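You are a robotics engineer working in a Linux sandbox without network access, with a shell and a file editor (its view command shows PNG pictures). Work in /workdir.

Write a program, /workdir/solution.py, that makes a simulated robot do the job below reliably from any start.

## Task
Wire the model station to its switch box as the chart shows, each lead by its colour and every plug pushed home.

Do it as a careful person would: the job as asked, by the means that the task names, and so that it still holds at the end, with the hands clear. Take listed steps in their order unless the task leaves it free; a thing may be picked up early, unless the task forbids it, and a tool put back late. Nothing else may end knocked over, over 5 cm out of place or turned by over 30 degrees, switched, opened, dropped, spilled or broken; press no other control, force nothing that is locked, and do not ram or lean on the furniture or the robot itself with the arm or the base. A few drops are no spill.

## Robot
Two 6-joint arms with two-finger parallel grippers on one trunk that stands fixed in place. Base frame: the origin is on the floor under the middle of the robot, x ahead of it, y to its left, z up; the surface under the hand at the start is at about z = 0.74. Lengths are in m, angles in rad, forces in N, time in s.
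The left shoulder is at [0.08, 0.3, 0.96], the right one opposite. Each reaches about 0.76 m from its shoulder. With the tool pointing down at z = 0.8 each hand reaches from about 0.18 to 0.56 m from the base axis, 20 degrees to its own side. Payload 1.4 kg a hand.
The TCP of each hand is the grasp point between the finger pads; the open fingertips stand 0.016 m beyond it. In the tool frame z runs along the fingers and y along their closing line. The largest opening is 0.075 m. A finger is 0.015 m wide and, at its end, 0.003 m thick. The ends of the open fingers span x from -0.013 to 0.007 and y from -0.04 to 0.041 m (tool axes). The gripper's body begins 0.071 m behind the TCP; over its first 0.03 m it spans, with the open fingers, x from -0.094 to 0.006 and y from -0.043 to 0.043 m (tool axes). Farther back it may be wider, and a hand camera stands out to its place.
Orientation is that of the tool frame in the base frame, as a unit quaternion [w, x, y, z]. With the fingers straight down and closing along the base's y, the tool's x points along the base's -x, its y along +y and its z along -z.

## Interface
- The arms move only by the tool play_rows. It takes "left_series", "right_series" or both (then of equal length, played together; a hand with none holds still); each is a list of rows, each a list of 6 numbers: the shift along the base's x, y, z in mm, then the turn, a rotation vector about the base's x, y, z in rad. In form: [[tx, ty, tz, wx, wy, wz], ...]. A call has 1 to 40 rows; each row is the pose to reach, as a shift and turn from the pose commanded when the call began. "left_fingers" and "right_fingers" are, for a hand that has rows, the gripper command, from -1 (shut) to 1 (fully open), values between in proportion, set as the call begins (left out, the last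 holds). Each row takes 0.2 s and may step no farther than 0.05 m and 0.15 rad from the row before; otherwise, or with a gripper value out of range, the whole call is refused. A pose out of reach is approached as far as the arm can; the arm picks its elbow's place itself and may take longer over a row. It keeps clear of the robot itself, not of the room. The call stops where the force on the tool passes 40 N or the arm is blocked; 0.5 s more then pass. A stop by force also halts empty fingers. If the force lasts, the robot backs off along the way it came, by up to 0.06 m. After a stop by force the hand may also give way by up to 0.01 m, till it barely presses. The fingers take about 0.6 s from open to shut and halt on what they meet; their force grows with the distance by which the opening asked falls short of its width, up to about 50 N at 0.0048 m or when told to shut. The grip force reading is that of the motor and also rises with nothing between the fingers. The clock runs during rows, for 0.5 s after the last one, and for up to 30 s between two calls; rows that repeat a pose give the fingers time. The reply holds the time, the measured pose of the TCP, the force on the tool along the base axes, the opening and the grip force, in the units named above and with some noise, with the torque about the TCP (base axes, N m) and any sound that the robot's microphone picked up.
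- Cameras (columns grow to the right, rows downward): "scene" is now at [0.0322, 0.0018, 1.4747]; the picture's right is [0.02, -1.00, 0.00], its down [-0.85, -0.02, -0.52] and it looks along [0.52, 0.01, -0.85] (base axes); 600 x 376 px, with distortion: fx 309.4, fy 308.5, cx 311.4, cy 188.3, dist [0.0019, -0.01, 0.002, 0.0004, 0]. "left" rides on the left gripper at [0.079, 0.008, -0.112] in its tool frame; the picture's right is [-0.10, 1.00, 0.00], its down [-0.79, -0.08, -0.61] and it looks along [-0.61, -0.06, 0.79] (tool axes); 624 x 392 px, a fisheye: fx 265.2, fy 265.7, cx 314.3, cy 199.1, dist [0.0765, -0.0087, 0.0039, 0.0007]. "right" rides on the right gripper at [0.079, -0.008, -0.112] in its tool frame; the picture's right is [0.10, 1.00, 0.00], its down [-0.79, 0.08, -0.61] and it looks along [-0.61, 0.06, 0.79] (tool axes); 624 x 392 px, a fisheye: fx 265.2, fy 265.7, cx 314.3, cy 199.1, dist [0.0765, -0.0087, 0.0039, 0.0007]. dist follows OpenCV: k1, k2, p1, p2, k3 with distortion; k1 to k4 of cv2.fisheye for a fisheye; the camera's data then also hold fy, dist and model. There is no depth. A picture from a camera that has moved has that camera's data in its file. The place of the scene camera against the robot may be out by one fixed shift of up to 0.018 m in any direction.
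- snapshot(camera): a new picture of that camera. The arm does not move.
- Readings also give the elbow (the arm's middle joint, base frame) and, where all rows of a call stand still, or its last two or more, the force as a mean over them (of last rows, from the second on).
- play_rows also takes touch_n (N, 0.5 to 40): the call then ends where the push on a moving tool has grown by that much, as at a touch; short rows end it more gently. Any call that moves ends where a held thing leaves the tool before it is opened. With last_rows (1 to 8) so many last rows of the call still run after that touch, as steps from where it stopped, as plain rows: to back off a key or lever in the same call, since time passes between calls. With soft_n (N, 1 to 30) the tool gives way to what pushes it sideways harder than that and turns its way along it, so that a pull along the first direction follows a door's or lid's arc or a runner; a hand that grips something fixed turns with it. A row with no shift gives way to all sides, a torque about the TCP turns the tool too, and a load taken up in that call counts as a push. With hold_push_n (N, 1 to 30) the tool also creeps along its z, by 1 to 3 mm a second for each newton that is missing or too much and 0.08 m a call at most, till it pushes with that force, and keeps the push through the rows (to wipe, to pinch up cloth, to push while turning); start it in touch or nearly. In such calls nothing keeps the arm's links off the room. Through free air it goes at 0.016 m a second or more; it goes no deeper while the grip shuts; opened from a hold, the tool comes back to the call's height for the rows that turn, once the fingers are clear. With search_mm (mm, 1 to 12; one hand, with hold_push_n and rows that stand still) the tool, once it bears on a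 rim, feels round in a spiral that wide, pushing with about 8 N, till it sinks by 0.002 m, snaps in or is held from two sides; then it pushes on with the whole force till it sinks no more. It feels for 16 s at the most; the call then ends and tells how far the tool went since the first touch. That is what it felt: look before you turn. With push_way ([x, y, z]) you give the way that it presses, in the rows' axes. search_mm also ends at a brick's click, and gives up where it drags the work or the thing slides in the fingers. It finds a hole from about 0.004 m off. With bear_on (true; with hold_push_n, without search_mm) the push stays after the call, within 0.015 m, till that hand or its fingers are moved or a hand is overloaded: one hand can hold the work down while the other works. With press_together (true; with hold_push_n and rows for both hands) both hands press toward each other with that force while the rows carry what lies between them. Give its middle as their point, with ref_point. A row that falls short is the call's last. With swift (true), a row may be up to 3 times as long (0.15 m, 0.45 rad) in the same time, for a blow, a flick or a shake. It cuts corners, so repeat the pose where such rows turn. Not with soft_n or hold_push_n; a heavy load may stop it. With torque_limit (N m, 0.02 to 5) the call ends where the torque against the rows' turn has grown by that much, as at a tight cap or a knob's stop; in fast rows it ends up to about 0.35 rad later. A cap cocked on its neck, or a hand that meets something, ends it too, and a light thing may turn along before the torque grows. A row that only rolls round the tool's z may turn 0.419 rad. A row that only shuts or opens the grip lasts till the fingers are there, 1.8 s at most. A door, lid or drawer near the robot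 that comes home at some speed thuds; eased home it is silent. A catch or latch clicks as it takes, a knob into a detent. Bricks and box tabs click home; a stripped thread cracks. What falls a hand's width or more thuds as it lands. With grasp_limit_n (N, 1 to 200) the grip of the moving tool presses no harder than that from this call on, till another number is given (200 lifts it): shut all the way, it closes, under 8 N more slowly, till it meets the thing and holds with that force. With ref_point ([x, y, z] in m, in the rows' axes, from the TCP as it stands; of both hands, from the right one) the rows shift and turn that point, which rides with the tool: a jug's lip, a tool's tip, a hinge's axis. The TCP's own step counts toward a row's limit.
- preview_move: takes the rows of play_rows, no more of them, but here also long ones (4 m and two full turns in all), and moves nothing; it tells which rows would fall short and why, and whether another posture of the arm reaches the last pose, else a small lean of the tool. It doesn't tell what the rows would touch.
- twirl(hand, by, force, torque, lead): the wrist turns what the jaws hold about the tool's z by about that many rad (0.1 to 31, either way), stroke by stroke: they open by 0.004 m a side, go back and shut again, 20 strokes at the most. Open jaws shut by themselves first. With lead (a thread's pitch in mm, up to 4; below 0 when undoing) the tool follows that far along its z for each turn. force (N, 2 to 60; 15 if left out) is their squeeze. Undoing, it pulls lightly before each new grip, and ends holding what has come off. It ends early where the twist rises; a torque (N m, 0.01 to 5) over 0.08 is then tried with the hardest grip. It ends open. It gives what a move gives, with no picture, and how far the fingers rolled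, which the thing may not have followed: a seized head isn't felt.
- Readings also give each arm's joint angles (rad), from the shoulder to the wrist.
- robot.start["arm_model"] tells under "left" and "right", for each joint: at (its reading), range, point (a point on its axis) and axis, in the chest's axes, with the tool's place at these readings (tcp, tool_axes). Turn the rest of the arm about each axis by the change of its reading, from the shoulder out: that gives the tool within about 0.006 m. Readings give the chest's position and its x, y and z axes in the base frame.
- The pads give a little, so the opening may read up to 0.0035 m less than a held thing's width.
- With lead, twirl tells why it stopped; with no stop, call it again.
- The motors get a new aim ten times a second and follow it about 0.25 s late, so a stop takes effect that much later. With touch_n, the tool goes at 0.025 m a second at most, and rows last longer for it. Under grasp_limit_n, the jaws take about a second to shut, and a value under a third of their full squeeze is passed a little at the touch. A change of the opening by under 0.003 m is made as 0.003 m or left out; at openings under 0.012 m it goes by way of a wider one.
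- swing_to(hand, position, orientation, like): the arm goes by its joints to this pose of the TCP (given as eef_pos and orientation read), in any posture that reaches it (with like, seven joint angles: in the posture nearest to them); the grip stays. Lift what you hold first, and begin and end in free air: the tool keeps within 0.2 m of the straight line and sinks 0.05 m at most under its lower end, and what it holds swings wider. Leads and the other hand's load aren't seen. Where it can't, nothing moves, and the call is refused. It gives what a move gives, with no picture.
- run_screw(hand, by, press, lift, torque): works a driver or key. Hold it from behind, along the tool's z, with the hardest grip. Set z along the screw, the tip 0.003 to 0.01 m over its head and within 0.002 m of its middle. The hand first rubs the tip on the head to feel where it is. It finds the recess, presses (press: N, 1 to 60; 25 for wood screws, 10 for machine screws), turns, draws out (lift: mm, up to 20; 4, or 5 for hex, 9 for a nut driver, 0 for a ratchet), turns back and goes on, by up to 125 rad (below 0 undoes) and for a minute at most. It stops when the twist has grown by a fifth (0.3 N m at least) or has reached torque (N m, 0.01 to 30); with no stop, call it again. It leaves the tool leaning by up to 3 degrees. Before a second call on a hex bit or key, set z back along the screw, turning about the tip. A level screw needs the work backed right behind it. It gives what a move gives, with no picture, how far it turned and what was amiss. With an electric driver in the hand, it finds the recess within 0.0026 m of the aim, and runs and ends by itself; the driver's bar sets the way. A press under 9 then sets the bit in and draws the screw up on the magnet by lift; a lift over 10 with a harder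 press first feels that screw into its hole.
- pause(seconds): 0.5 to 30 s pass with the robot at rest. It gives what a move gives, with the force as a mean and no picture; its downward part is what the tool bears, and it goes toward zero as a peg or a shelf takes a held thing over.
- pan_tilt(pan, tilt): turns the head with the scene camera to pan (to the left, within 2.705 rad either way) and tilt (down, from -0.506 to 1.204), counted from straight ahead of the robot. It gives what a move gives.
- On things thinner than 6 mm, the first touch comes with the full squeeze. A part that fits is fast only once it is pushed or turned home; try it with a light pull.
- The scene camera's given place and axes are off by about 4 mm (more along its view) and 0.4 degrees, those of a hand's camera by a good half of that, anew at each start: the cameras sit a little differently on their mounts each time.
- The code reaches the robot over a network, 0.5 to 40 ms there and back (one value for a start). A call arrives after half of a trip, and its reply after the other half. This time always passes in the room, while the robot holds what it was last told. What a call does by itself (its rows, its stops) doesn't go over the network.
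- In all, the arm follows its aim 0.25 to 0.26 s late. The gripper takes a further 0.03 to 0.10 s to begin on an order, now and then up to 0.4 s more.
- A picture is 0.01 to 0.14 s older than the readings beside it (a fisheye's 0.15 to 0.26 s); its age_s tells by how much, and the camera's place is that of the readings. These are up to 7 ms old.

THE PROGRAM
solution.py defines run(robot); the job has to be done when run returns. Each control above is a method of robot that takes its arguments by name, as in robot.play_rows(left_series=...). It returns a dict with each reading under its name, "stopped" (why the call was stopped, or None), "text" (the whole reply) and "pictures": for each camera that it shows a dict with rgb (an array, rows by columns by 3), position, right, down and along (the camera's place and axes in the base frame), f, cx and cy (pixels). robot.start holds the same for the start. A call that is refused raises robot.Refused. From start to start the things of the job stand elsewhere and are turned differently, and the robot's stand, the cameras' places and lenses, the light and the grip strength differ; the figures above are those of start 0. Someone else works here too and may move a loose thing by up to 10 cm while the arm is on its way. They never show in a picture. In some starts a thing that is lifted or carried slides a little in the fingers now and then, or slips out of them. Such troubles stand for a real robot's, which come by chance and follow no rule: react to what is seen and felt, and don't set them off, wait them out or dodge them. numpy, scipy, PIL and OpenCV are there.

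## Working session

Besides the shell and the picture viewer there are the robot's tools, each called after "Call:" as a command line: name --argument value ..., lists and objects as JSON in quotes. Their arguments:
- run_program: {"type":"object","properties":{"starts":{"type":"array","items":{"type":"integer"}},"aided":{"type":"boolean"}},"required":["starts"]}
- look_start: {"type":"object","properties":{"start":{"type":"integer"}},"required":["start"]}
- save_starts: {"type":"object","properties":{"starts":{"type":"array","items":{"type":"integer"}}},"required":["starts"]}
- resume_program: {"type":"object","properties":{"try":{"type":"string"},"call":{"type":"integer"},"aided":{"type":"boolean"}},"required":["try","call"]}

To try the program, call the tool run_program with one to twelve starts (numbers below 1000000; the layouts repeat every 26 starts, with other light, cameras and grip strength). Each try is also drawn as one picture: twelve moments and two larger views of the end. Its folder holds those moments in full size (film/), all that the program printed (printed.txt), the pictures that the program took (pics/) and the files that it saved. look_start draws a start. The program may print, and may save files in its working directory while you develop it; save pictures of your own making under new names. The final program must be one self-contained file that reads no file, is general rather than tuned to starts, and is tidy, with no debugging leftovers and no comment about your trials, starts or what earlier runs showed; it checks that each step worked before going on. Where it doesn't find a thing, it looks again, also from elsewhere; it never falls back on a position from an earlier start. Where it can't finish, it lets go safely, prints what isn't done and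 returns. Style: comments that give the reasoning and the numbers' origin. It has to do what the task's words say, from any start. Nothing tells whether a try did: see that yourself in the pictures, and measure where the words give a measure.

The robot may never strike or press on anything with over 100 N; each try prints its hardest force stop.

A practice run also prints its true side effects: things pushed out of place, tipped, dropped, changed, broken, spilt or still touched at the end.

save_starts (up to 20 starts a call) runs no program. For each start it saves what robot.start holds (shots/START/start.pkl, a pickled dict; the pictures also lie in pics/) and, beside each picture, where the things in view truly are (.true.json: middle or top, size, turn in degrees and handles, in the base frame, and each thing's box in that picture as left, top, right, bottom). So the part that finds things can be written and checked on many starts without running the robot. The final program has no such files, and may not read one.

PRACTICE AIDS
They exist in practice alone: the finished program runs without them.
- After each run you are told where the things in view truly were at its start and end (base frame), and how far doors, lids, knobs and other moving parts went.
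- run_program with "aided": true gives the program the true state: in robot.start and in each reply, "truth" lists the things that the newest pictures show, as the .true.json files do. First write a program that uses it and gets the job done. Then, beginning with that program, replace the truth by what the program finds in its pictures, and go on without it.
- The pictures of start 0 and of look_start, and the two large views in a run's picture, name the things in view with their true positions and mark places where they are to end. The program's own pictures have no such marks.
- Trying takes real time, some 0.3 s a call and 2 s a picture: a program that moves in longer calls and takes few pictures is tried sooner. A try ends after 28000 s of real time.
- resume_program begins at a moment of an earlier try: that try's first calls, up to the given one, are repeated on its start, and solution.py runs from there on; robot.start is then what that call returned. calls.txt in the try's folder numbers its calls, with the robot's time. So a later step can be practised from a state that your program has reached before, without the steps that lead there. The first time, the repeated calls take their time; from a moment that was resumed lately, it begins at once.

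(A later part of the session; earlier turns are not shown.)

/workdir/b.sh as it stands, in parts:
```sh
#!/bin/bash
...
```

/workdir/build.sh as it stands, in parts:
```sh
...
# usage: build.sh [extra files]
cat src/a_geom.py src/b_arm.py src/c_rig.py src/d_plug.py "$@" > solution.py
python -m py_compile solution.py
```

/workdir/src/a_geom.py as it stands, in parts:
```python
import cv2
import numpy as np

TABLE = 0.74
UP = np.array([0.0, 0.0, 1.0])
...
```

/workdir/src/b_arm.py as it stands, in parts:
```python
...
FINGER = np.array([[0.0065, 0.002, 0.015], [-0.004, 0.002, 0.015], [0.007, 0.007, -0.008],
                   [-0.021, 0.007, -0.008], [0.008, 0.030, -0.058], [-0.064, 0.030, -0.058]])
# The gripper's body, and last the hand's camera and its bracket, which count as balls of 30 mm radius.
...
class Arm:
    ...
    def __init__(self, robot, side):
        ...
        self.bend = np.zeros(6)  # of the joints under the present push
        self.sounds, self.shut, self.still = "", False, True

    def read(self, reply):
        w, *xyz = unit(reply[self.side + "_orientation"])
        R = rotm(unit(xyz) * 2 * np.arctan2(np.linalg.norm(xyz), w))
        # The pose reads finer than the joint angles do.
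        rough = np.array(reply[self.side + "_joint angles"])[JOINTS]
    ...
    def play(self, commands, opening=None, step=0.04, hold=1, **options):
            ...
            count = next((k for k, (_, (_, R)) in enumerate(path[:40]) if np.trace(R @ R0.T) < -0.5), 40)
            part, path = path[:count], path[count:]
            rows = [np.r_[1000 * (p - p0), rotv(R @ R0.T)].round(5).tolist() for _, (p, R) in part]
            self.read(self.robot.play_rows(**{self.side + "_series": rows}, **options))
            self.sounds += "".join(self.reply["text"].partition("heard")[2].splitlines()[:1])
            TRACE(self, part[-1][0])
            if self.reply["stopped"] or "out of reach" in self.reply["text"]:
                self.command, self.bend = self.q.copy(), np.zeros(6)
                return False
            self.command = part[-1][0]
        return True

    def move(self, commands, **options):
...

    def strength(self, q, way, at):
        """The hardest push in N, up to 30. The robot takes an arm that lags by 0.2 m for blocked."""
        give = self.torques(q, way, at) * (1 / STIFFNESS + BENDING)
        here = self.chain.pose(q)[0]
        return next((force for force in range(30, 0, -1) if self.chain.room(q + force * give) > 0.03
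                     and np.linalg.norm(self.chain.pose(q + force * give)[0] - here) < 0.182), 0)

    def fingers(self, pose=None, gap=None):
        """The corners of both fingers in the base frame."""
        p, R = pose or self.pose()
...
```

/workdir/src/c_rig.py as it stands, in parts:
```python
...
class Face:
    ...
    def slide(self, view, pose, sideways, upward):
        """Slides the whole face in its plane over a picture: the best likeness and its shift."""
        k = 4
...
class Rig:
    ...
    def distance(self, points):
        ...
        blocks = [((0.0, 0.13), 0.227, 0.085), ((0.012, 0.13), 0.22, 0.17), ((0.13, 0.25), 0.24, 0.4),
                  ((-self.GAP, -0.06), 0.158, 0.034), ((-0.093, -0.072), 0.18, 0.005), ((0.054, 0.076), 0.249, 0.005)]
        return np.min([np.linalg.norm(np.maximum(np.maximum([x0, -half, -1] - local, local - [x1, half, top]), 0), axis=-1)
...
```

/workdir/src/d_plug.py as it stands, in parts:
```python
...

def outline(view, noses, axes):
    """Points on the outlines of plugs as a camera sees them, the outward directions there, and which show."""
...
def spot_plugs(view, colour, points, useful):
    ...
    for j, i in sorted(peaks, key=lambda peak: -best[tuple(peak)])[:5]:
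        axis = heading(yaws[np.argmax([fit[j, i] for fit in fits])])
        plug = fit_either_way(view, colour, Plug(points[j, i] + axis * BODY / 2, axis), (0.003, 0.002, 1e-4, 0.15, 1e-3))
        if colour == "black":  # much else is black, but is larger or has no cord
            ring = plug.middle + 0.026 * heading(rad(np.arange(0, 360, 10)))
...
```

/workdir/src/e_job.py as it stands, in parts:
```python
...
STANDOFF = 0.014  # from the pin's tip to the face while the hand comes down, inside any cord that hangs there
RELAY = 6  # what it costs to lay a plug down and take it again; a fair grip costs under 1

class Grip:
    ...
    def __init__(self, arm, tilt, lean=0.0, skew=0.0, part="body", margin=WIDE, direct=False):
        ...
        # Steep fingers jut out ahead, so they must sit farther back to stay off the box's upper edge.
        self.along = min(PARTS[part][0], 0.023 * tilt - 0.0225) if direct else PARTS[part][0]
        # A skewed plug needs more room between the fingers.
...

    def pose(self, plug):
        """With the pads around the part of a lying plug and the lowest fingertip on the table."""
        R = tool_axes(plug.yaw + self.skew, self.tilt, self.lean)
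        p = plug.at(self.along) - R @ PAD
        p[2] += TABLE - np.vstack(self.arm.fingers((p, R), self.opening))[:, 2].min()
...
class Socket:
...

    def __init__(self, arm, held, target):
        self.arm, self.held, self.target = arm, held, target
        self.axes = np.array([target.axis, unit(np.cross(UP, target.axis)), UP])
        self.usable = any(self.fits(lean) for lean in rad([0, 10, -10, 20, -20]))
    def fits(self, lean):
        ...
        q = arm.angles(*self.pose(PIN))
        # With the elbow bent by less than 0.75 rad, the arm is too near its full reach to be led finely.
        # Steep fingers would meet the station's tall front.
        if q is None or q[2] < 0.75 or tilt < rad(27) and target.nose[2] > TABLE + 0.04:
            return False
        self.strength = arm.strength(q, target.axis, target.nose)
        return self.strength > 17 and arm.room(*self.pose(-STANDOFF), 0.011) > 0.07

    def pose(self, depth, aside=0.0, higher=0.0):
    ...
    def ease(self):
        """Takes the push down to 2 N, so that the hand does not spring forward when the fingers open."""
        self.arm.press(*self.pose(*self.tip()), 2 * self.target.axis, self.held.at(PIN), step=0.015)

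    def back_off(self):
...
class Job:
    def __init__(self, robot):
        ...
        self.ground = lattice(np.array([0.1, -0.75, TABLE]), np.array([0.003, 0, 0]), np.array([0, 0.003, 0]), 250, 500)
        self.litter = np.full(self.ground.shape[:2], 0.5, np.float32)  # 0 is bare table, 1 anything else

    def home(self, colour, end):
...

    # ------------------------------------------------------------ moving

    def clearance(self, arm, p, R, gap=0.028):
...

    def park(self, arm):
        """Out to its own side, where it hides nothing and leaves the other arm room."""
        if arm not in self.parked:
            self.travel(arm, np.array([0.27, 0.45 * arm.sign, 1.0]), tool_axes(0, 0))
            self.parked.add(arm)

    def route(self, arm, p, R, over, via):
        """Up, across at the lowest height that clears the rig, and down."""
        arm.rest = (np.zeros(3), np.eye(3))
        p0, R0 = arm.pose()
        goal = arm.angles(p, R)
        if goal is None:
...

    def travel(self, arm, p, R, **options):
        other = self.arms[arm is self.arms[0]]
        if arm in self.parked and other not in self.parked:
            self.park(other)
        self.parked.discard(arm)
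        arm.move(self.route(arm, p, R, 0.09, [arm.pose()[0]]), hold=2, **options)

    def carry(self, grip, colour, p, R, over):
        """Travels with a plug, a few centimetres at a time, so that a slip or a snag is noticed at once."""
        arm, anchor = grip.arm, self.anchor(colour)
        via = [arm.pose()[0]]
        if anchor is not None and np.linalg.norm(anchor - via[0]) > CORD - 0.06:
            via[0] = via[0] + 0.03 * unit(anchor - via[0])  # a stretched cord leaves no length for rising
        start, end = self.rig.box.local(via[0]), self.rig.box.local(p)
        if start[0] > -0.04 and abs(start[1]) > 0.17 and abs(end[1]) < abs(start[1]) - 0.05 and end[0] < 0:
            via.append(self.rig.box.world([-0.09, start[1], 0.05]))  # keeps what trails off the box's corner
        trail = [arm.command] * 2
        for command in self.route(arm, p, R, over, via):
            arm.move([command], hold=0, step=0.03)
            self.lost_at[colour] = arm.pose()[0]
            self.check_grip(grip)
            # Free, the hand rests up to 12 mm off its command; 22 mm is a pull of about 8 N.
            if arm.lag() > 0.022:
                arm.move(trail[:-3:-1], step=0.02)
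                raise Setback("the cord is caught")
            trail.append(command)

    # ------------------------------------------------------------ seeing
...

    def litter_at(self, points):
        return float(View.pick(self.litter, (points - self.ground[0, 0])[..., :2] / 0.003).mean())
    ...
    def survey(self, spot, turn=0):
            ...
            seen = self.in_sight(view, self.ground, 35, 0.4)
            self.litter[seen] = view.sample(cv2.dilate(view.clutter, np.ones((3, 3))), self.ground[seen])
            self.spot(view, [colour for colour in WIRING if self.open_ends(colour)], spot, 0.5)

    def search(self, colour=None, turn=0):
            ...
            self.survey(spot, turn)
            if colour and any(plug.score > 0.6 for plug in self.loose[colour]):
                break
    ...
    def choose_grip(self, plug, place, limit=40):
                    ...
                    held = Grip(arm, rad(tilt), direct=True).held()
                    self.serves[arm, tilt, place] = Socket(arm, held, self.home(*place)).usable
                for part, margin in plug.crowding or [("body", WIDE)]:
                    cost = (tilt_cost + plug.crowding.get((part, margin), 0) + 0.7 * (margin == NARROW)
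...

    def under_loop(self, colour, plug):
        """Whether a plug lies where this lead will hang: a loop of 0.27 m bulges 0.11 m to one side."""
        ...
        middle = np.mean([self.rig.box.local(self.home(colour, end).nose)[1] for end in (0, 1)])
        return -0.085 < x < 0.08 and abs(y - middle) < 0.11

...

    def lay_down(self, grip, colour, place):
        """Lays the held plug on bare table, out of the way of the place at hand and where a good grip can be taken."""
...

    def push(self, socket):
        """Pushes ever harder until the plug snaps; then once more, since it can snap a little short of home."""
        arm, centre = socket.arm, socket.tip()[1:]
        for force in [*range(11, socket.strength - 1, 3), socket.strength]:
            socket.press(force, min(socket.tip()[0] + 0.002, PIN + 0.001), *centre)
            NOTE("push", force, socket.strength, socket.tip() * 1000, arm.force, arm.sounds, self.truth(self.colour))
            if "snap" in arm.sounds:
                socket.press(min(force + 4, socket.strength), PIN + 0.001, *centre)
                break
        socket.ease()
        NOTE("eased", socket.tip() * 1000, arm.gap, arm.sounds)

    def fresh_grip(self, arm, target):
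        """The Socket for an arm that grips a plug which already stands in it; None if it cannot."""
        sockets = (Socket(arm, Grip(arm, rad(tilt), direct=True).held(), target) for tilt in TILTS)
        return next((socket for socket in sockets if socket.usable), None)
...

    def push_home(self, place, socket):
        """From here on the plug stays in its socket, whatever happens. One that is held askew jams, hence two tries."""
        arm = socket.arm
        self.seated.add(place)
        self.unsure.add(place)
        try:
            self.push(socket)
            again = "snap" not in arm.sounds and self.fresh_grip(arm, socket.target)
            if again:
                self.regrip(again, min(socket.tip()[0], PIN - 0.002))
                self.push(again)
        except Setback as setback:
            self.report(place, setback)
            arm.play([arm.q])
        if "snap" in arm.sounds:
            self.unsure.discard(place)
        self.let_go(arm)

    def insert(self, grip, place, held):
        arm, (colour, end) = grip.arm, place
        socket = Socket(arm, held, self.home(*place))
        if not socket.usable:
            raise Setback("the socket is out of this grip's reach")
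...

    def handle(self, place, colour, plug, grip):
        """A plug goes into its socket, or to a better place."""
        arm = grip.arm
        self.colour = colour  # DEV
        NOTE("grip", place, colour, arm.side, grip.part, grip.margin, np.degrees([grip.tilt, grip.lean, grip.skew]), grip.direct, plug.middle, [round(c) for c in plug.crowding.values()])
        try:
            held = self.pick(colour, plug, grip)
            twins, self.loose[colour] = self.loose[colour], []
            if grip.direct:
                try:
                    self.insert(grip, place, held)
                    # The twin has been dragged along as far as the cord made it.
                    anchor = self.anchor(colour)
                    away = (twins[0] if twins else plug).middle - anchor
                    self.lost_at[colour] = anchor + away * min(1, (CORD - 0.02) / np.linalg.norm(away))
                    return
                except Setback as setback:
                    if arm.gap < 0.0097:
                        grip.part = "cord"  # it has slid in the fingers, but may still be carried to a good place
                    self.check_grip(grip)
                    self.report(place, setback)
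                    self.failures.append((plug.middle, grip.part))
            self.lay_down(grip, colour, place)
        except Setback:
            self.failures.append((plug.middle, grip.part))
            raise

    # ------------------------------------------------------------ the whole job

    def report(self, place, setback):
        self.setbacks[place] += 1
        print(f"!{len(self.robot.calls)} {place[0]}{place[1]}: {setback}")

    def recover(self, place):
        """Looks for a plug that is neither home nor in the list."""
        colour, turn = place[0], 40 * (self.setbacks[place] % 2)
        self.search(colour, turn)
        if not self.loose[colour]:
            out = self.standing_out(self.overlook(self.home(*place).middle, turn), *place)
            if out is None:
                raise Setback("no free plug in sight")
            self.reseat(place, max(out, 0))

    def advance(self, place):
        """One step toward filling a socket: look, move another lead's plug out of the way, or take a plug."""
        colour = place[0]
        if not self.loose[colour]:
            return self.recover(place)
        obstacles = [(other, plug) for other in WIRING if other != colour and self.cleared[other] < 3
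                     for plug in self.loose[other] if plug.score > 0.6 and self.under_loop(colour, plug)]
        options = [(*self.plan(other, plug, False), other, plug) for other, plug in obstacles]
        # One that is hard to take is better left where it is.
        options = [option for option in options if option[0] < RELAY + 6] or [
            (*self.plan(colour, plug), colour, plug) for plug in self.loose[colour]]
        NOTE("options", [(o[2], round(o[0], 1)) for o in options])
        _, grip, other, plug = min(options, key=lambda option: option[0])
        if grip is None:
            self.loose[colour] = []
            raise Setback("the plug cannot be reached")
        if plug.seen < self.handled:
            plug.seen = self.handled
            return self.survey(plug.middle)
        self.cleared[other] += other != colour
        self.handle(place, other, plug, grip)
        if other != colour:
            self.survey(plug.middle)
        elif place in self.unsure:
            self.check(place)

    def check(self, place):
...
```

```bash
cd /workdir && python - <<'E'
def sub(path, pairs):
    s=open(path).read()
    for a,b in pairs:
        assert s.count(a)==1,(path,a,s.count(a))
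        s=s.replace(a,b)
    open(path,'w').write(s)
open('sub.py','w').write('''def sub(path, pairs):
    s=open(path).read()
    for a,b in pairs:
        assert s.count(a)==1,(path,a,s.count(a))
        s=s.replace(a,b)
    open(path,'w').write(s)
def method(path, name, text, indent="    "):
    """replace def name (up to next def/class/section at same or lower indent) by text"""
    import re
    s=open(path).read()
    m=list(re.finditer(rf"^{indent}def {name}\\(.*?(?=^(?:{indent})?(?:def |class |@|# -----)|\\Z)", s, re.S|re.M))
    assert len(m)==1,(name,len(m))
    old=m[0].group(0); tail=old[len(old.rstrip("\\n")):]
    open(path,'w').write(s[:m[0].start()]+(text.strip("\\n")+tail if text else "")+s[m[0].end():])
''')
from sub import *
sub('src/a_geom.py',[("import cv2\n","import re\n\nimport cv2\n"),("import numpy as np\n","import numpy as np\nfrom scipy.spatial.transform import Rotation\n")])
method('src/a_geom.py','likeness','',indent="")
sub('src/c_rig.py',[("((0.054, 0.076), 0.249, 0.005)","((0.054, 0.105), 0.25, 0.005)")])
sub('src/b_arm.py',[
("[-0.021, 0.007, -0.008], [0.008, 0.030, -0.058], [-0.064, 0.030, -0.058]]","[-0.024, 0.007, -0.008], [0.008, 0.030, -0.058], [-0.068, 0.030, -0.058]]"),
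('''        self.sounds, self.shut, self.still = "", False, True
''','''        self.sounds, self.shut, self.still = "", False, True
        self.adrift = False  # after a stop, the pose from which the robot counts its rows is only roughly known
'''),
('''        w, *xyz = unit(reply[self.side + "_orientation"])
        R = rotm(unit(xyz) * 2 * np.arctan2(np.linalg.norm(xyz), w))
''','''        R = Rotation.from_quat(np.roll(reply[self.side + "_orientation"], -1)).as_matrix()
'''),
('''            part, path = path[:count], path[count:]
            rows = [np.r_[1000 * (p - p0), rotv(R @ R0.T)].round(5).tolist() for _, (p, R) in part]
''','''            rows = [np.r_[1000 * (p - p0), rotv(R @ R0.T)].round(5).tolist() for _, (p, R) in path[:count]]
'''),
('''            TRACE(self, part[-1][0])
            if self.reply["stopped"] or "out of reach" in self.reply["text"]:
                self.command, self.bend = self.q.copy(), np.zeros(6)
                return False
            self.command = part[-1][0]
        return True
''','''            TRACE(self, path[len(rows) - 1][0])
            done = len(rows)
            if self.reply["stopped"] or "out of reach" in self.reply["text"]:
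                self.adrift = True
                # A row that the robot reaches only with a small lean of the tool ends the call, but counts as played.
                short = re.search(r"\\(row (\\d+):.*short by ([\\d.]+) m and ([\\d.]+) rad", self.reply["text"])
                if self.reply["stopped"] or not short or float(short[2]) > 0.003 or float(short[3]) > 0.1:
                    self.command, self.bend = self.q.copy(), np.zeros(6)
                    return False
                done = int(short[1])
            self.command, path = path[done - 1][0], path[done:]
        return True

    def swing(self, p, R):
        """The one move that takes a whole pose and not a shift, after which the command is known again."""
        q, like = self.near(p, R), np.zeros(7)
        like[JOINTS] = q
        p, R = self.chain.pose(q)
        self.read(self.robot.swing_to(hand=self.side, position=p.tolist(), like=like.tolist(),
                                      orientation=np.roll(Rotation.from_matrix(R).as_quat(), 1).tolist()))
        self.adrift = bool(self.reply["stopped"])
        self.command = self.q.copy() if self.adrift else q
'''),
])
method('src/b_arm.py','strength','''
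    def strength(self, q, way, at):
        """The hardest push in N, up to 30. An arm counts as blocked once it lags by 0.2 m, or its wrist by 0.5 rad."""
        give = self.torques(q, way, at) * (1 / STIFFNESS + BENDING)
        here = self.chain.pose(q)[0]
        return next((force for force in range(30, 0, -1)
                     if self.chain.room(q + force * give) > 0.03 and np.abs(force * give).max() < 0.42
                     and np.linalg.norm(self.chain.pose(q + force * give)[0] - here) < 0.17), 0)
''')
E
grep -h "^STOP" runs/016_*/dev.txt | grep blocked | head -3; cat t44.py; cat lint.py
```

```text
STOP 215 ['stopped in row 6 (right hand): the arm was blocked (hand on something outside); the commanded pose is now the measured one']
STOP 185 ['stopped in row 5 (right hand): the arm was blocked (hand on something outside); the commanded pose is now the measured one']
STOP 213 ['stopped in row 6 (left hand): the arm was blocked (hand on something outside); the commanded pose is now the measured one']
from dv import *
exec(open('src/e_job.py').read())
P=pickle.load(open('poses.pkl','rb'))
NOTE=lambda *a:None
for s,col,x,y,yaw in [(8,'red',.191,.144,-81),(16,'red',.176,.366,-77),(19,'red',.205,.164,-112),(14,'orange',.215,-.282,73),(8,'orange',.172,-.33,85),(16,'orange',.2,-.15,85)]:
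    class R_: start=pickle.load(open(f'shots/{s}/start.pkl','rb'))
    j=Job(R_); j.rig.set(P[s]-[0.008,0,0])
    a=heading(rad(yaw)); pl=Plug(np.array([x,y,LYING])+a*BODY/2,a)
    pl.crowding={(part,m):0 for part in PARTS for m in (WIDE,NARROW)}
    c,g=j.choose_grip(pl,(col,0))
    print(s,col,round(c,1),g and (g.arm.side,np.degrees([g.tilt,g.lean,g.skew]),g.part,g.direct))
print(j.arms[0].chain.low,j.arms[0].chain.high)
import ast,builtins,sys,symtable
src=open('solution.py').read()
top=symtable.symtable(src,'s','exec')
known={s.get_name() for s in top.get_symbols() if s.is_assigned() or s.is_imported() or s.is_namespace()}|set(dir(builtins))
def walk(t):
    for s in t.get_symbols():
        if s.is_global() and s.is_referenced() and s.get_name() not in known: print('undefined',s.get_name(),'in',t.get_name())
        if t.get_type()=='function' and s.is_local() and s.is_assigned() and not s.is_referenced() and s.get_name()!='_' and not any(s.get_name() in [x.get_name() for x in c.get_symbols()] for c in t.get_children()): print('unused',s.get_name(),'in',t.get_name())
    for c in t.get_children(): walk(c)
walk(top)
tree=ast.parse(src)
defs={n.name for n in ast.walk(tree) if isinstance(n,ast.FunctionDef)}|{n.attr for n in ast.walk(tree) if isinstance(n,ast.Attribute) and isinstance(n.ctx,ast.Store)}|{t.id for c in ast.walk(tree) if isinstance(c,ast.ClassDef) for n in c.body if isinstance(n,ast.Assign) for t in n.targets if isinstance(t,ast.Name)}
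for n in ast.walk(tree):
    if isinstance(n,ast.Attribute) and isinstance(n.value,ast.Name) and n.value.id in('self','arm','grip','socket','plug','view') and n.attr not in defs: print('attr?',n.value.id,n.attr,n.lineno)
used={n.attr for n in ast.walk(tree) if isinstance(n,ast.Attribute)}|{n.id for n in ast.walk(tree) if isinstance(n,ast.Name) and isinstance(n.ctx,ast.Load)}
print('never used:',[n.name for n in ast.walk(tree) if isinstance(n,ast.FunctionDef) and n.name not in used and not n.name.startswith('__')])
```

```bash
cd /workdir && python - <<'E'
from sub import *
J='src/e_job.py'
sub(J,[
("min(PARTS[part][0], 0.023 * tilt - 0.0225) if direct","min(-0.015, 0.0205 * tilt - 0.0275) if direct"),
('''    def pose(self, plug):
        """With the pads around the part of a lying plug and the lowest fingertip on the table."""
        R = tool_axes(plug.yaw + self.skew, self.tilt, self.lean)
''','''    def pose(self, plug, follow=0.0):
        """Pads around the part and the lowest fingertip on the table; the tilt follows a share of the plug's pitch."""
        R = tool_axes(plug.yaw + self.skew, self.tilt + follow * plug.pitch * np.cos(self.skew), self.lean)
'''),
('''    def __init__(self, arm, held, target):
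        self.arm, self.held, self.target = arm, held, target
''','''    def __init__(self, arm, held, target, reserve=0):
        """A plan asks for a reserve of 1, since the plug will not be held quite as planned."""
        self.arm, self.held, self.target, self.reserve = arm, held, target, reserve
        self.tall = target.nose[2] > TABLE + 0.04  # the station's front, not the box's
'''),
('''        # With the elbow bent by less than 0.75 rad, the arm is too near its full reach to be led finely.
        # Steep fingers would meet the station's tall front.
        if q is None or q[2] < 0.75 or tilt < rad(27) and target.nose[2] > TABLE + 0.04:
            return False
        self.strength = arm.strength(q, target.axis, target.nose)
        return self.strength > 17 and arm.room(*self.pose(-STANDOFF), 0.011) > 0.07
''','''        # With the elbow bent by less than 0.6 rad, the arm is too near its full reach to be led finely.
        # Steep fingers would meet the models on the station; flat ones bring the camera down among the cords.
        if q is None or q[2] < 0.6 + 0.15 * self.reserve or not rad(27 if self.tall else -5) < tilt < rad(46):
            return False
        self.strength = arm.strength(q, target.axis, target.nose)
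        return self.strength > 15 + self.reserve and arm.room(*self.pose(-STANDOFF), 0.011) > 0.03 + 0.04 * self.reserve

    def headroom(self):
        """How far the fingers' sloping fronts stay before the upper edge of the face when the plug is home."""
        p, R = self.pose(PIN)
        depth, _, height = self.axes @ ((FINGER[1::2] * [1, 0, 1]) @ R.T + p - self.target.nose).T
        return -np.interp(0.0275 if self.tall else 0.0154, height, depth)
'''),
('''        """Takes the push down to 2 N, so that the hand does not spring forward when the fingers open."""
        self.arm.press(*self.pose(*self.tip()), 2 * self.target.axis, self.held.at(PIN), step=0.015)
''','''        """Takes the push away, so that the hand does not spring forward when the fingers open."""
        self.arm.lead = np.zeros(6)
        self.arm.press(*self.pose(*self.tip()), np.zeros(3), self.held.at(PIN), step=0.015)
'''),
("Socket(arm, held, self.home(*place)).usable\n","Socket(arm, held, self.home(*place), 1).usable\n"),
('''        self.litter = np.full(self.ground.shape[:2], 0.5, np.float32)  # 0 is bare table, 1 anything else
''','''        # For each lead, what else lies there: 0 is bare table, 1 anything, 0.5 unseen.
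        self.litter = {colour: np.full(self.ground.shape[:2], 0.5, np.float32) for colour in WIRING}
        self.looks = 0  # since a plug was last reached for
        self.searched = {}  # the count of handlings at which each lead was last searched for
'''),
('''            self.litter[seen] = view.sample(cv2.dilate(view.clutter, np.ones((3, 3))), self.ground[seen])
''','''            for colour, litter in self.litter.items():
                others = view.clutter * (cv2.dilate(view.maps[colour], np.ones((5, 5))) < 0.5)
                litter[seen] = view.sample(cv2.dilate(others, np.ones((3, 3))), self.ground[seen])
'''),
("            if colour and any(plug.score > 0.6 for plug in self.loose[colour]):","            if colour and self.found(colour):"),
('''    # ------------------------------------------------------------ moving
''','''    def failed_at(self, plug, within=0.015):
        """The parts by which grips on this spot came to nothing."""
        return [part for place, part in self.failures if np.linalg.norm(place - plug.middle) < within]

    def credit(self, plug):
        return plug.score - 0.05 * len(self.failed_at(plug))

    def free_plugs(self, colour):
        """The likeliest of the plugs that were seen, as many as the lead has free."""
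        return sorted(self.loose[colour], key=self.credit, reverse=True)[:len(self.open_ends(colour))]

    def found(self, colour):
        return any(self.credit(plug) > SURE for plug in self.loose[colour])

    # ------------------------------------------------------------ moving
'''),
("RELAY = 6 ","SURE = 0.62  # plugs in plain sight score 0.75 or more, other things 0.55 at most\nRELAY = 6 "),
])
method(J,'litter_at','')
method(J,'park','''
    def park(self, arm):
        """Out to its own side, where it hides nothing and leaves the other arm room."""
        if arm not in self.parked:
            p, R = np.array([0.27, 0.45 * arm.sign, 1.0]), tool_axes(0, 0)
            adrift = arm.adrift
            arm.move(self.route(arm, p - 0.05 * adrift * UP, R, 0.09, [arm.pose()[0]]), hold=2)
            if adrift:
                arm.swing(p, R)
            self.parked.add(arm)
''')
method(J,'travel','''
    def travel(self, arm, p, R, **options):
        for other in self.arms:
            if other is not arm or arm.adrift:
                self.park(other)
        self.parked.discard(arm)
        arm.move(self.route(arm, p, R, 0.09, [arm.pose()[0]]), hold=2, **options)

    def tow(self, grip, colour, commands):
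        """Moves with a plug, a few centimetres at a time, so that a slip or a snag is noticed at once."""
        arm = grip.arm
        trail = [arm.command] * 2
        for command in commands:
            arm.move([command], hold=0, step=0.03)
            self.lost_at[colour] = arm.pose()[0]
            self.check_grip(grip)
            # Free, the hand rests up to 12 mm off its command; 22 mm is a pull of about 8 N.
            if arm.lag() > 0.022 + 0.01 * arm.adrift:
                arm.move(trail[:-3:-1], step=0.02)
                raise Setback("the cord is caught")
            trail.append(command)
''')
sub(J,[('''        """Travels with a plug, a few centimetres at a time, so that a slip or a snag is noticed at once."""
''',''),
('''        trail = [arm.command] * 2
        for command in self.route(arm, p, R, over, via):
            arm.move([command], hold=0, step=0.03)
            self.lost_at[colour] = arm.pose()[0]
            self.check_grip(grip)
            # Free, the hand rests up to 12 mm off its command; 22 mm is a pull of about 8 N.
            if arm.lag() > 0.022:
                arm.move(trail[:-3:-1], step=0.02)
                raise Setback("the cord is caught")
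            trail.append(command)
''','''        self.tow(grip, colour, self.route(arm, p, R, over, via))
''')])
method(J,'plan','''
    def awkward(self, colour, plug):
        """Whether the twin would be left hard to take if this plug were simply drawn to the box."""
        twin = next((other for other in self.free_plugs(colour) if other is not plug and other.score > SURE), None)
        if twin is None:
            return self.anchor(colour) is None
        # A lead lies in a U. With the twin on the inner side, turning the plug to the box would put a kink into it.
        inner = np.cross(plug.axis, twin.middle - plug.middle)[2] * self.rig.box.local(plug.middle)[1] < 0
        # Within 0.3 m of the robot, a tilted hand has no room for its camera.
        return (inner or plug.axis @ twin.axis < 0.7 or twin.middle[0] < 0.3 or self.before_socket(colour, twin)
                or self.bed_cost((colour, 1), self.dragged(colour, twin), 0.03) > 3)

    def dragged(self, colour, plug):
        """Where a plug is drawn to when its twin goes into the box."""
        anchor = self.home(colour, 0).at(-BODY - CONE) * [1, 1, 0] + LYING * UP
        away = plug.nose - anchor
        return plug if np.linalg.norm(away) < CORD - 0.02 else Plug(anchor + (CORD - 0.01) * unit(away), away)

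    def waits_for(self, place):
        """The other leads that are to be wired before this place."""
        return {colour for colour, end in ORDER[:ORDER.index(place)] if end and self.open_ends(colour)} - {place[0]}

    def bed_cost(self, place, plug, room):
        """What speaks against a plug's lying here: what else lies within room (m), loops to come, and failures."""
        line = plug.at(np.arange(-BODY - room, room + 0.001, 0.006))
        area = line[:, None] + np.arange(-room, room + 0.001, 0.004)[:, None] * heading(plug.yaw + np.pi / 2)
        litter = View.pick(self.litter[place[0]], (area - self.ground[0, 0])[..., :2] / 0.003).mean()
        return (30 * litter + 10 * any(self.under_loop(other, plug) for other in self.waits_for(place))
                + len(self.failed_at(plug, 0.04)))

    def best_bed(self, place, options, feasible):
        """Of (cost, plug) options, the cheapest once the grip that it allows is counted in; None if none is feasible."""
        best, least, tried = None, np.inf, 0
        for cost, plug in sorted(options, key=lambda option: option[0]):
            if cost > least or tried > 60:
                break
            if feasible(plug):
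                tried += 1
                cost += min(self.choose_grip(plug, place, 2.5)[0] + 0.3, RELAY + 1)
                if cost < least:
                    best, least = plug, cost
        NOTE("bed", place, best and (best.middle, np.degrees(best.yaw)), least)
        return best

    def plan(self, colour, plug, direct=True):
        """The cost of taking this plug for the lead's next socket, or just to move it, and the grip."""
        place = (colour, self.open_ends(colour)[0]) if direct else None
        key = (place, len(self.failures))
        if key not in plug.plans:
            plug.plans[key] = self.choose_grip(plug, place)
        cost, grip = plug.plans[key]
        return cost + 1.5 * (direct and self.awkward(colour, plug)) + 12 * max(0.7 - plug.score, 0), grip
''')
method(J,'pick','''
    def close_in(self, colour, planned, grip):
        """Brings the open hand down to just above a plug and finds it exactly, from two heights."""
        arm = grip.arm
        p, R = grip.pose(planned)
        height = next(h for h in (0.09, 0.07, 0.05, 0.03) if h < 0.04 or arm.room(p + h * UP, R) > 0.02)
        self.travel(arm, p + height * UP, R, opening=max(grip.opening, 0.028))
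        first = self.look(arm)
        plug = fit_either_way(first, colour, planned, (0.006, 0.005, 1e-4, 0.1, 1e-3), (0.03, 0.03, 1e-4, 0.5, 1e-3), 0.1)
        NOTE("hover", plug.middle, plug.axis, plug.score)
        if plug.score > 0.3 and plug.axis @ planned.axis > 0.9:
            p, R = grip.pose(plug)
            arm.go([(p + 0.024 * UP, R)], hold=2, step=0.025, opening=grip.opening)
            plug = fit_plug([first, self.look(arm)], colour, plug, (0.004, 0.001, 0.004, 0.04, 0.15),
                            (0.03, 0.02, 0.008, 0.3, 0.25))
            # A plug rests on the table; if it seems to lie higher, it is the hand that is lower.
            error = (plug.middle[2] - TABLE - rest_height(plug.pitch)) * UP
            NOTE("plug", plug.middle, np.degrees([plug.yaw, plug.pitch]), error[2] * 1000, plug.score, self.truth(colour))
            if plug.score > 0.45:
                arm.rest = (arm.rest[0] - error, arm.rest[1])
                if abs(plug.pitch) > rad(9):  # three times what the fit errs by
                    return plug.moved(-error, np.eye(3))
                return lying(plug.middle, plug.yaw)
        self.spot(first, [colour], planned.middle, 0.28)  # someone may have moved it by 0.1 m
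        raise Setback("the plug is not where it was")

    def pick(self, colour, planned, grip):
        """Takes a plug off the table and returns its pose in the tool frame."""
        arm = grip.arm
        self.lost_at[colour] = planned.middle
        self.loose[colour].remove(planned)
        plug = self.close_in(colour, planned, grip)
        for follow in (1, 0.5, 0):
            p, R = grip.pose(plug, follow)
            if min(arm.room(p, R), arm.room(p + 0.025 * UP, R)) > 0.02 and self.clearance(arm, p, R, grip.opening) > 0:
                break
        else:
            raise Setback("the plug lies out of this grip's reach")
        for height in (0.02, 0.017, 0.014, 0.009, 0.004, 0):
            arm.step(p + height * UP, R)
        arm.press(p, R, -3 * UP, PAD)
        NOTE("down", (arm.pose()[0] - p) * 1000, arm.force)
        self.handled += 1
        if arm.pose()[0][2] > p[2] + 0.006:
            raise Setback("a finger has landed on something")
        if plug.at(grip.along)[2] > LYING + 0.002:
            arm.settle(p + (plug.at(grip.along)[2] - LYING) * UP, R, 0.0012)
        arm.grip(0)
        self.check_grip(grip)
        p, R = arm.pose()
        # The pads turn the plug square to themselves.
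        level = unit(np.cross(R[:, 1], UP))
        level *= np.sign(level @ plug.axis)
        axis = unit(R.T @ (level + np.tan(plug.pitch) * UP) * [1, 0, 1])
        held = Plug(R.T @ (plug.at(grip.along) - p) * [1, 0, 1] - axis * grip.along, axis)
        # Drawn backward first, the pin does not lift a cord that lies over it.
        lift = [(p + 0.004 * UP - 0.012 * level, R), (p + 0.025 * UP - 0.022 * level, R)]
        if grip.part == "pin" or any(arm.room(*pose) < 0.05 or self.clearance(arm, *pose, arm.gap) < 0.006 for pose in lift):
            lift = [(p + 0.025 * UP, R)]
        arm.go(lift, step=0.012)
        self.check_grip(grip)
        NOTE("held", held.nose, held.axis, arm.gap)
        return held

    def hoist(self, grip, colour, socket, twin):
        """Hangs a lead from the held plug, which untwists it, and lays its other end where it can be taken well.

        The twin comes down on its pin and tips over toward the hand, so it ends pointing away from the socket.
        """
        arm, home = grip.arm, socket.target

        def above(plug):
            """With the hand 0.34 m high, the twin's pin hangs 15 mm above the table and 45 mm behind it."""
            p = np.r_[plug.at(PIN)[:2], TABLE] + [0.045, 0, 0.34]
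            return next(((p, R) for R in (tool_axes(0, rad(35)), tool_axes(0, rad(55))) if arm.room(p, R) > 0.05), None)

        options = []
        for x in np.arange(-0.08, 0.17, 0.02):
            for y in np.arange(-0.38, 0.39, 0.02):
                middle = self.rig.box.world([x, y, 0])
                plug = lying(middle, np.arctan2(*(middle - home.at(-0.08))[1::-1]))
                span = np.linalg.norm(plug.at(-BODY - CONE) - home.at(-BODY - CONE))
                if 0.12 < span < CORD - 0.04 and self.rig.distance(plug.at(np.array([PIN, -BODY - CONE]))).min() > 0.035:
                    options.append((self.bed_cost((colour, 1), plug, 0.036) + 2 * np.linalg.norm(middle - twin.middle), plug))
        bed = self.best_bed((colour, 1), options, above)
        if bed is None:
            return twin
        top, R = above(bed)
        rise = next(filter(None, (above(Plug(twin.nose + share * (bed.nose - twin.nose), bed.axis))
                                  for share in np.linspace(0, 1, 9))))
        self.tow(grip, colour, arm.path([rise]))
        arm.go([(top, R)], step=0.02, hold=6)
        end, turn = socket.pose(-0.026, 0, 0.07)[0], rotv(socket.R @ R.T)
        # Straight down at first, so that the pin has a footing before the cord draws sideways.
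        poses = [(top + (end - top) * [across, across, down], rotm(across * turn) @ R)
                 for across, down in ((0, 0.16), (0.25, 0.26), (0.5, 0.42), (0.75, 0.65), (1, 1))]
        arm.go([pose for pose in poses if arm.room(*pose) > 0.02], step=0.015)
        self.check_grip(grip)
        return bed
''')
method(J,'lay_down','''
    def lay_down(self, grip, colour, origin, twins, wanted):
        """Lays the held plug on bare table, clear of the wanted lead's loop and where a good grip can be taken."""
        arm, anchor, place = grip.arm, self.anchor(colour), (colour, self.open_ends(colour)[0])
        target, here = self.home(*place), arm.pose()[0]
        upright = Grip(arm, grip.tilt, 0, np.pi * grip.reversed, grip.part, direct=grip.direct)
        now = np.arctan2(-arm.pose()[1][0, 1], arm.pose()[1][1, 1]) - upright.skew  # the plug's present heading
        # The top reaches 0.13 m or more before the box. Drawn straight back, a lead keeps its shape.
        beds = [lying(self.rig.box.world([x, y, 0]), yaw) for x in np.arange(-0.1, 0.17, 0.02)
                for y in np.arange(-0.42, 0.43, 0.03) for yaw in rad(np.arange(-120, 121, 30))]
        beds += [lying(origin.at(-back), origin.yaw) for back in np.arange(0.035, 0.11, 0.01)]
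        options = []
        for plug in beds:
            if (self.rig.distance(plug.at(np.arange(-0.048, 0.025, 0.012))).min() > 0.02
                    and self.rig.box.local(plug.middle)[0] > -0.11
                    and (anchor is None or np.linalg.norm(plug.at(-BODY - CONE) - anchor) < CORD - 0.05)):
                cost = (self.bed_cost(place, plug, 0.024) + 3 * np.linalg.norm(plug.nose - here)
                        + 5 * any(np.linalg.norm(twin.middle - plug.middle) < 0.033 for twin in twins)
                        + 3 * self.before_socket(colour, plug))
                if wanted != colour:
                    cost += 10 * self.under_loop(wanted, plug, 0.015) + abs(wrap(plug.yaw - now))
                else:
                    cost += 3 * np.linalg.norm(plug.nose - target.nose) + 0.4 * abs(plug.yaw)
                options.append((cost, plug))

        def feasible(plug):
            p, R = upright.pose(plug)
            return min(arm.room(p, R), arm.room(p + 0.06 * UP, R)) > 0.07 and self.clearance(arm, p, R) > 0.01

        plug = self.best_bed(place, options, feasible)
        if plug is None:
            raise Setback("no place to lay the plug down")
        p, R = upright.pose(plug)
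        self.carry(grip, colour, p + 0.022 * UP, R, 0.06)
        self.look(arm)
        for height in (0.014, 0.008, 0.004, 0.0015):
            arm.step(p + height * UP, R)
        self.let_go(arm)
        self.lost_at[colour] = plug.middle
''')
method(J,'push','''
    def push(self, socket):
        """Pushes ever harder until the plug snaps, then once more. True if it snapped."""
        arm, centre = socket.arm, socket.tip()[1:]
        for force in [*range(11, socket.strength - 1, 3), socket.strength]:
            socket.press(force, min(socket.tip()[0] + 0.002, PIN + 0.001), *centre)
            NOTE("push", force, socket.strength, socket.tip() * 1000, arm.force, arm.sounds)
            if "snap" in arm.sounds:
                socket.press(min(force + 4, socket.strength), PIN + 0.001, *centre)
                break
        socket.ease()
        NOTE("eased", socket.tip() * 1000, arm.gap, arm.sounds, round(socket.headroom() * 1000, 1))
        snapped, arm.sounds = "snap" in arm.sounds, ""
        return snapped
''')
method(J,'push_home','''
    def push_home(self, place, socket):
        """From here on the plug stays in its socket, whatever happens.

        A plug that is held askew jams, and fingers too near its nose meet the face first: both call for a new grip.
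        """
        arm = socket.arm
        self.seated.add(place)
        self.unsure.add(place)
        try:
            snapped = self.push(socket)
            again = (not snapped or socket.headroom() < 0.001) and self.fresh_grip(arm, socket.target)
            if again:
                self.regrip(again, min(socket.tip()[0], PIN - 0.001))
                snapped |= self.push(again)
            if snapped:
                self.unsure.discard(place)
        except Setback as setback:
            self.report(place, setback)
            arm.play([arm.q])
        self.let_go(arm)
''')
method(J,'insert','''
    def insert(self, grip, place, socket):
        arm, (colour, end) = grip.arm, place
        # 15 mm aside, the plug's rim shows against the plain face and not against the gold ring.
        aside = 0.015 * (arm.sign if (3 - WIRING[colour][end]) * arm.sign < 3 else -arm.sign)
        self.carry(grip, colour, *socket.pose(-STANDOFF, aside), 0.085 + 0.02 * end)
        self.look(arm)
        socket.target = self.home(*place)
        arm.sounds = ""
        try:
            self.find_hole(grip, socket, self.feel_plug(socket, aside))
        except Setback:
            socket.back_off()
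            raise
        self.push_home(place, socket)
''')
method(J,'handle','''
    def handle(self, place, colour, plug, grip):
        """A plug goes into its socket, or to a better place."""
        arm, awkward = grip.arm, self.awkward(colour, plug)
        twins = [other for other in self.free_plugs(colour) if other is not plug]
        self.colour = colour  # DEV
        NOTE("grip", place, colour, arm.side, grip.part, grip.margin, np.degrees([grip.tilt, grip.lean, grip.skew]), grip.direct, plug.middle, round(np.degrees(plug.yaw)), [round(c) for c in plug.crowding.values()], "hoist" * bool(awkward and grip.direct))
        try:
            held = self.pick(colour, plug, grip)
            self.loose[colour] = []
            if grip.direct:
                try:
                    socket, twin = Socket(arm, held, self.home(*place)), (twins + [plug])[0]
                    if not socket.usable:
                        raise Setback("the socket is out of this grip's reach")
                    if awkward:
                        twin = self.hoist(grip, colour, socket, twin)
                    self.insert(grip, place, socket)
                    self.lost_at[colour] = self.dragged(colour, twin).middle
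                    return
                except Setback as setback:
                    if arm.gap < 0.0097:
                        grip.part = "cord"  # it has slid in the fingers, but may still be carried to a good place
                    self.check_grip(grip)
                    self.report(place, setback)
                    self.failures.append((plug.middle, grip.part))
            self.lay_down(grip, colour, plug, twins, place[0])
        except Setback:
            self.failures.append((plug.middle, grip.part))
            raise
''')
method(J,'recover','''
    def recover(self, place):
        """Looks for a plug that is neither home nor in the list."""
        colour, turn = place[0], 40 * (self.setbacks[place] % 2)
        self.searched[colour] = self.handled
        self.search(colour, turn)
        if not self.found(colour):
            out = self.standing_out(self.overlook(self.home(*place).middle, turn), *place)
            if out is not None:
                self.reseat(place, max(out, 0))
            elif not self.loose[colour]:
                raise Setback("no free plug in sight")
''')
method(J,'advance','''
    def advance(self, place):
        """One step toward filling a socket: look, move another lead's plug out of the way, or take a plug."""
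        colour = place[0]
        if not self.loose[colour] or not self.found(colour) and self.searched.get(colour) != self.handled:
            return self.recover(place)
        obstacles = [(other, plug) for other in WIRING if other != colour and self.cleared[other] < 3
                     for plug in self.free_plugs(other) if plug.score > SURE and self.under_loop(colour, plug)]
        options = [(*self.plan(other, plug, False), other, plug) for other, plug in obstacles]
        # One that is hard to take is better left where it is.
        options = [option for option in options if option[0] < RELAY + 6] or [
            (*self.plan(colour, plug), colour, plug) for plug in self.free_plugs(colour)]
        NOTE("options", [(o[2], round(o[0], 1)) for o in options])
        _, grip, other, plug = min(options, key=lambda option: option[0])
        if grip is None:
            self.loose[colour] = []
            raise Setback("the plug cannot be reached")
        if plug.seen < self.handled and self.looks < 3:
            plug.seen, self.looks = self.handled, self.looks + 1
            return self.survey(plug.middle)
        self.looks = 0
        self.cleared[other] += other != colour
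        self.handle(place, other, plug, grip)
        if other != colour:
            self.survey(plug.middle)
        elif place in self.unsure:
            self.check(place)
''')
sub(J,[('''    def under_loop(self, colour, plug):''','''    def under_loop(self, colour, plug, margin=0.0):'''),
("return -0.085 < x < 0.08 and abs(y - middle) < 0.11","return abs(x) < 0.085 + margin and abs(y - middle) < 0.11 + margin")])
sub('src/d_plug.py',[('''def outline(view, noses, axes):''','''def lying(middle, yaw):
    """A plug flat on the table."""
    return Plug(np.r_[middle[:2], LYING] + heading(yaw) * BODY / 2, heading(yaw))


def outline(view, noses, axes):'''),
('''        axis = heading(yaws[np.argmax([fit[j, i] for fit in fits])])
        plug = fit_either_way(view, colour, Plug(points[j, i] + axis * BODY / 2, axis), (0.003, 0.002, 1e-4, 0.15, 1e-3))
''','''        guess = lying(points[j, i], yaws[np.argmax([fit[j, i] for fit in fits])])
        plug = fit_either_way(view, colour, guess, (0.003, 0.002, 1e-4, 0.15, 1e-3))
''')])
E
tail -c 50 src/d_plug.py | od -c | tail -2; ./b.sh && python lint.py; python t44.py; cat > t63.py <<'E'
from dv import *
exec(open('src/e_job.py').read())
P=pickle.load(open('poses.pkl','rb'))
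NOTE=lambda *a:None
class R_: start=pickle.load(open(f'shots/0/start.pkl','rb'))
j=Job(R_); j.rig.set(P[0]); a=j.arms[0]
for t in (35,55):
  for y in (0.0,.2,.4): print(t,y,[round(float(a.room(np.array([x,y,1.08]),tool_axes(0,rad(t)))),2) for x in np.arange(.25,.7,.05)])
for t in TILTS:
    print(t,[round(Socket(a,Grip(a,rad(t),direct=True).held(),j.home('red',e)).headroom()*1000,1) for e in (0,1)])
for s in range(26):
    j.rig.set(P[s]-[0.008,0,0])
    bad=[(pl) for pl in ORDER if not any(Socket(a,Grip(a,rad(t),direct=True).held(),j.home(*pl),1).usable for a in j.arms for t in TILTS)]
    st=[max([S.strength for a in j.arms for S in [j.fresh_grip(a,j.home(*pl))] if S],default=0) for pl in ORDER]
    print(s,P[s][:2].round(2),bad,st)
E
python t63.py
```

```text
0000060   )  \n
0000062
unused last in play
unused p0 in play
unused turn in path
unused p in fingers
unused R in fingers
unused corners in fingers
unused local in distance
unused reach in track
unused station in learn
unused box in learn
unused hue in sort_colours
unused contrast in plug_score
unused shows in plug_score
unused end in hoist
unused turn in hoist
unused p in let_go
unused view in inspect
unused c in call
never used: []
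8 red 3.6 ('left', array([  0., -20.,   0.]), 'body', True)
16 red 99 None
19 red 2.3 ('left', array([  0., -10.,  20.]), 'body', True)
14 orange 1.0 ('right', array([25.,  0., 20.]), 'body', True)
8 orange 99 None
16 orange 3.6 ('right', array([ 0., 20.,  0.]), 'body', True)
[-2.5831 -1.5359  0.0349 -1.5359  0.0349 -2.0595] [3.0194 2.0595 3.0543 1.5359 3.1067 2.0595]
35 0.0 [0.1, 0.16, 0.18, 0.14, -1.0, -1.0, -1.0, -1.0, -1.0]
35 0.2 [0.27, 0.37, 0.44, 0.47, 0.47, 0.41, 0.2, -1.0, -1.0]
35 0.4 [0.27, 0.37, 0.44, 0.47, 0.47, 0.41, 0.2, -1.0, -1.0]
55 0.0 [0.33, 0.51, 0.64, 0.72, 0.76, 0.71, 0.32, -1.0, -1.0]
55 0.2 [0.51, 0.72, 0.86, 0.96, 1.01, 1.03, 1.01, 0.83, 0.38]
55 0.4 [0.51, 0.72, 0.86, 0.96, 1.01, 1.03, 1.01, 0.83, 0.37]
35 [np.float64(6.9), np.float64(5.7)]
31 [np.float64(7.2), np.float64(5.1)]
40 [np.float64(8.3), np.float64(8.1)]
25 [np.float64(7.5), np.float64(3.5)]
15 [np.float64(7.5), np.float64(0.7)]
7 [np.float64(6.9), np.float64(-2.5)]
0 [np.float64(5.6), np.float64(-6.5)]
0 [0.52 0.02] [] [23, 20, 23, 23, 19, 22, 20, 23, 17, 23, 21, 23, 21, 21]
1 [ 0.53 -0.  ] [] [22, 20, 23, 23, 19, 22, 20, 23, 18, 23, 21, 23, 21, 21]
2 [0.53 0.1 ] [] [23, 21, 23, 23, 21, 19, 17, 20, 17, 22, 19, 22, 21, 20]
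3 [ 0.49 -0.06] [] [22, 19, 23, 24, 17, 25, 22, 25, 22, 24, 22, 24, 22, 22]
4 [0.54 0.  ] [] [22, 20, 22, 22, 19, 22, 20, 23, 17, 22, 21, 23, 21, 20]
5 [0.49 0.05] [] [24, 22, 25, 24, 20, 22, 20, 23, 17, 25, 22, 24, 22, 22]
6 [ 0.47 -0.06] [] [19, 19, 21, 21, 17, 22, 22, 21, 22, 22, 22, 21, 22, 22]
7 [ 0.52 -0.01] [] [22, 20, 23, 23, 19, 23, 20, 23, 19, 23, 21, 23, 21, 21]
8 [ 0.43 -0.06] [] [20, 21, 21, 22, 19, 22, 23, 22, 23, 22, 23, 22, 23, 23]
9 [0.47 0.01] [] [21, 22, 22, 22, 20, 21, 22, 21, 19, 21, 22, 22, 22, 22]
10 [0.51 0.1 ] [] [23, 21, 24, 24, 21, 19, 17, 21, 17, 23, 19, 22, 21, 21]
11 [0.54 0.  ] [] [22, 20, 22, 22, 17, 22, 20, 22, 17, 22, 21, 22, 21, 20]
12 [0.48 0.05] [] [22, 22, 23, 22, 22, 21, 20, 22, 17, 23, 22, 22, 22, 22]
13 [0.53 0.1 ] [] [23, 21, 23, 23, 21, 19, 17, 20, 17, 23, 19, 22, 21, 20]
14 [ 0.48 -0.09] [] [19, 19, 21, 22, 17, 23, 22, 22, 22, 22, 22, 23, 20, 22]
15 [ 0.47 -0.04] [] [20, 20, 21, 21, 19, 23, 22, 22, 20, 21, 22, 21, 22, 22]
16 [0.43 0.06] [] [22, 24, 22, 22, 23, 20, 21, 22, 19, 22, 23, 22, 23, 24]
17 [ 0.53 -0.05] [] [21, 19, 22, 23, 17, 23, 21, 23, 20, 23, 21, 23, 20, 21]
18 [ 0.48 -0.14] [] [16, 17, 19, 20, 17, 23, 22, 23, 22, 22, 22, 22, 19, 22]
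19 [ 0.43 -0.06] [] [20, 21, 21, 22, 19, 22, 24, 22, 23, 22, 23, 22, 23, 24]
20 [ 0.53 -0.05] [] [20, 18, 22, 23, 17, 23, 21, 23, 20, 23, 21, 23, 20, 21]
21 [0.58 0.1 ] [] [21, 20, 21, 21, 19, 18, 17, 19, 16, 21, 17, 21, 20, 18]
22 [0.55 0.  ] [] [22, 20, 22, 22, 19, 22, 19, 22, 17, 22, 21, 22, 21, 20]
23 [0.53 0.  ] [] [22, 20, 23, 23, 19, 22, 20, 23, 19, 22, 21, 23, 21, 20]
24 [0.52 0.  ] [] [23, 20, 23, 23, 19, 23, 20, 23, 18, 23, 21, 23, 21, 21]
25 [ 0.49 -0.04] [] [23, 20, 24, 24, 19, 24, 22, 25, 20, 24, 22, 25, 22, 22]
```

```bash
cd /workdir && cat > t63.py <<'E'
from dv import *
exec(open('src/e_job.py').read())
P=pickle.load(open('poses.pkl','rb'))
NOTE=lambda *a:None
class R_: start=pickle.load(open(f'shots/0/start.pkl','rb'))
j=Job(R_)
for s,pl,k in ((0,('yellow',1),0),(21,('yellow',1),0),(21,('red',1),0),(18,('purple',0),1),(18,('purple',1),1),(18,('orange',1),1),(0,('blue',0),0)):
    j.rig.set(P[s]-[0.008,0,0]); a=j.arms[k]; out=[]
    for t in (31,35,40,45):
        S=Socket(a,Grip(a,rad(t),direct=True).held(),j.home(*pl)); S.fits(0)
        q=a.angles(*S.pose(PIN)); g=a.torques(q,S.target.axis,S.target.nose)*(1/STIFFNESS+BENDING)*20
        out.append((t,S.strength,bool(S.usable)))
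    print(s,pl,out,g.round(2),np.linalg.norm(a.chain.pose(q+g)[0]-a.chain.pose(q)[0]).round(3),(q+g).round(2))
E
python t63.py; python t58.py 016 | cut -c1-220
```

```text
0 ('yellow', 1) [(31, 17, True), (35, 17, True), (40, 18, True), (45, 19, True)] [-0.03 -0.04 -0.1  -0.43  0.06 -0.  ] 0.169 [ 0.24  0.42  2.08 -0.71  1.83  0.19]
21 ('yellow', 1) [(31, 16, True), (35, 16, True), (40, 17, True), (45, 18, True)] [-0.01 -0.04 -0.1  -0.45  0.01 -0.  ] 0.176 [ 0.04  0.53  1.88 -0.66  1.61  0.03]
21 ('red', 1) [(31, 16, True), (35, 17, True), (40, 18, True), (45, 19, True)] [-0.02 -0.04 -0.1  -0.44  0.05 -0.  ] 0.173 [ 0.17  0.55  1.84 -0.63  1.76  0.14]
18 ('purple', 0) [(31, 16, False), (35, 17, False), (40, 18, False), (45, 19, False)] [-0.01 -0.05 -0.12 -0.43  0.04 -0.  ] 0.173 [ 0.16  0.21  2.78 -1.24  1.73  0.12]
18 ('purple', 1) [(31, 16, True), (35, 17, True), (40, 18, True), (45, 19, True)] [-0.01 -0.04 -0.11 -0.44  0.03 -0.  ] 0.173 [ 0.1   0.26  2.34 -0.84  1.68  0.08]
18 ('orange', 1) [(31, 16, True), (35, 17, True), (40, 18, True), (45, 19, True)] [ 0.01 -0.04 -0.11 -0.44 -0.02  0.  ] 0.174 [-0.08  0.26  2.34 -0.84  1.48 -0.06]
0 ('blue', 0) [(31, 22, True), (35, 23, True), (40, 24, True), (45, 26, True)] [-0.08 -0.03 -0.07 -0.3   0.21 -0.  ] 0.13 [ 0.78  0.58  2.01 -0.45  2.35  0.69]
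016_start0 11 21 17 11 17 14 17 11 11 22x/0 23x/0 25x/0 25x/0 11 17 25x/15 25x/15 25x/15 25x/15 25x/15 25x/15
016_start2 17 23x 17 11 25x 25x 25x 23 14 11 11 20 11/31 17 17 11 20x 20x 22x 22x 11 21x 21x 11 21x 21x
016_start3 14 20x 20x 17 14/25 14 17/25 11 14/25 17 20/25 17
016_start4 17 17 11 17 14 14 22x 22 17 17 14 14
016_start8 21x/0 11/0 20xB/0 20xB/0 22x/0 22x/0 24x/0 24x/0 23x/0 23x/0 24x/0 24x/0 11 24x/0 24x/0 24x/0 20xB/0 24x/0 24x/0 24x/0 24x/0 25x 17 11 23/15 24x/15
016_start10 14 23x 23x 11 11 11 11 18x/15 14/15 14 20x/0 14/0 11 11/31 20x 14 20x/7 14/7 14 21x/31 21x/31 22x/31 22x/31 17/31
016_start13 11 11 14 17 17 14 11 17 17 14 14 21x 14 17 14
016_start14 17/15 14 14/15 21x/25 21x/25 14/25 14/31 14/15 17
016_start16 11/0 11 23x/0 14/0 23x/0 11/0 20/0 24x/0 23/0 14
016_start17 11 21x 21x 11 17 14/7 11 17 11 20 20x/31 21/31 17 11 14
016_start19 21x/0 21x/0 17/0 20xB/0 23x/0 23x/0 21x 21x 22x/0 14/0 23x/0 22/0 11 11 24x/0 23x/0 23x/0 11/0 11 21x/0 17/0
016_start21 11 14 14 17 11 11/15 20 11 21x 21x 17 17 21x 22x 11
```

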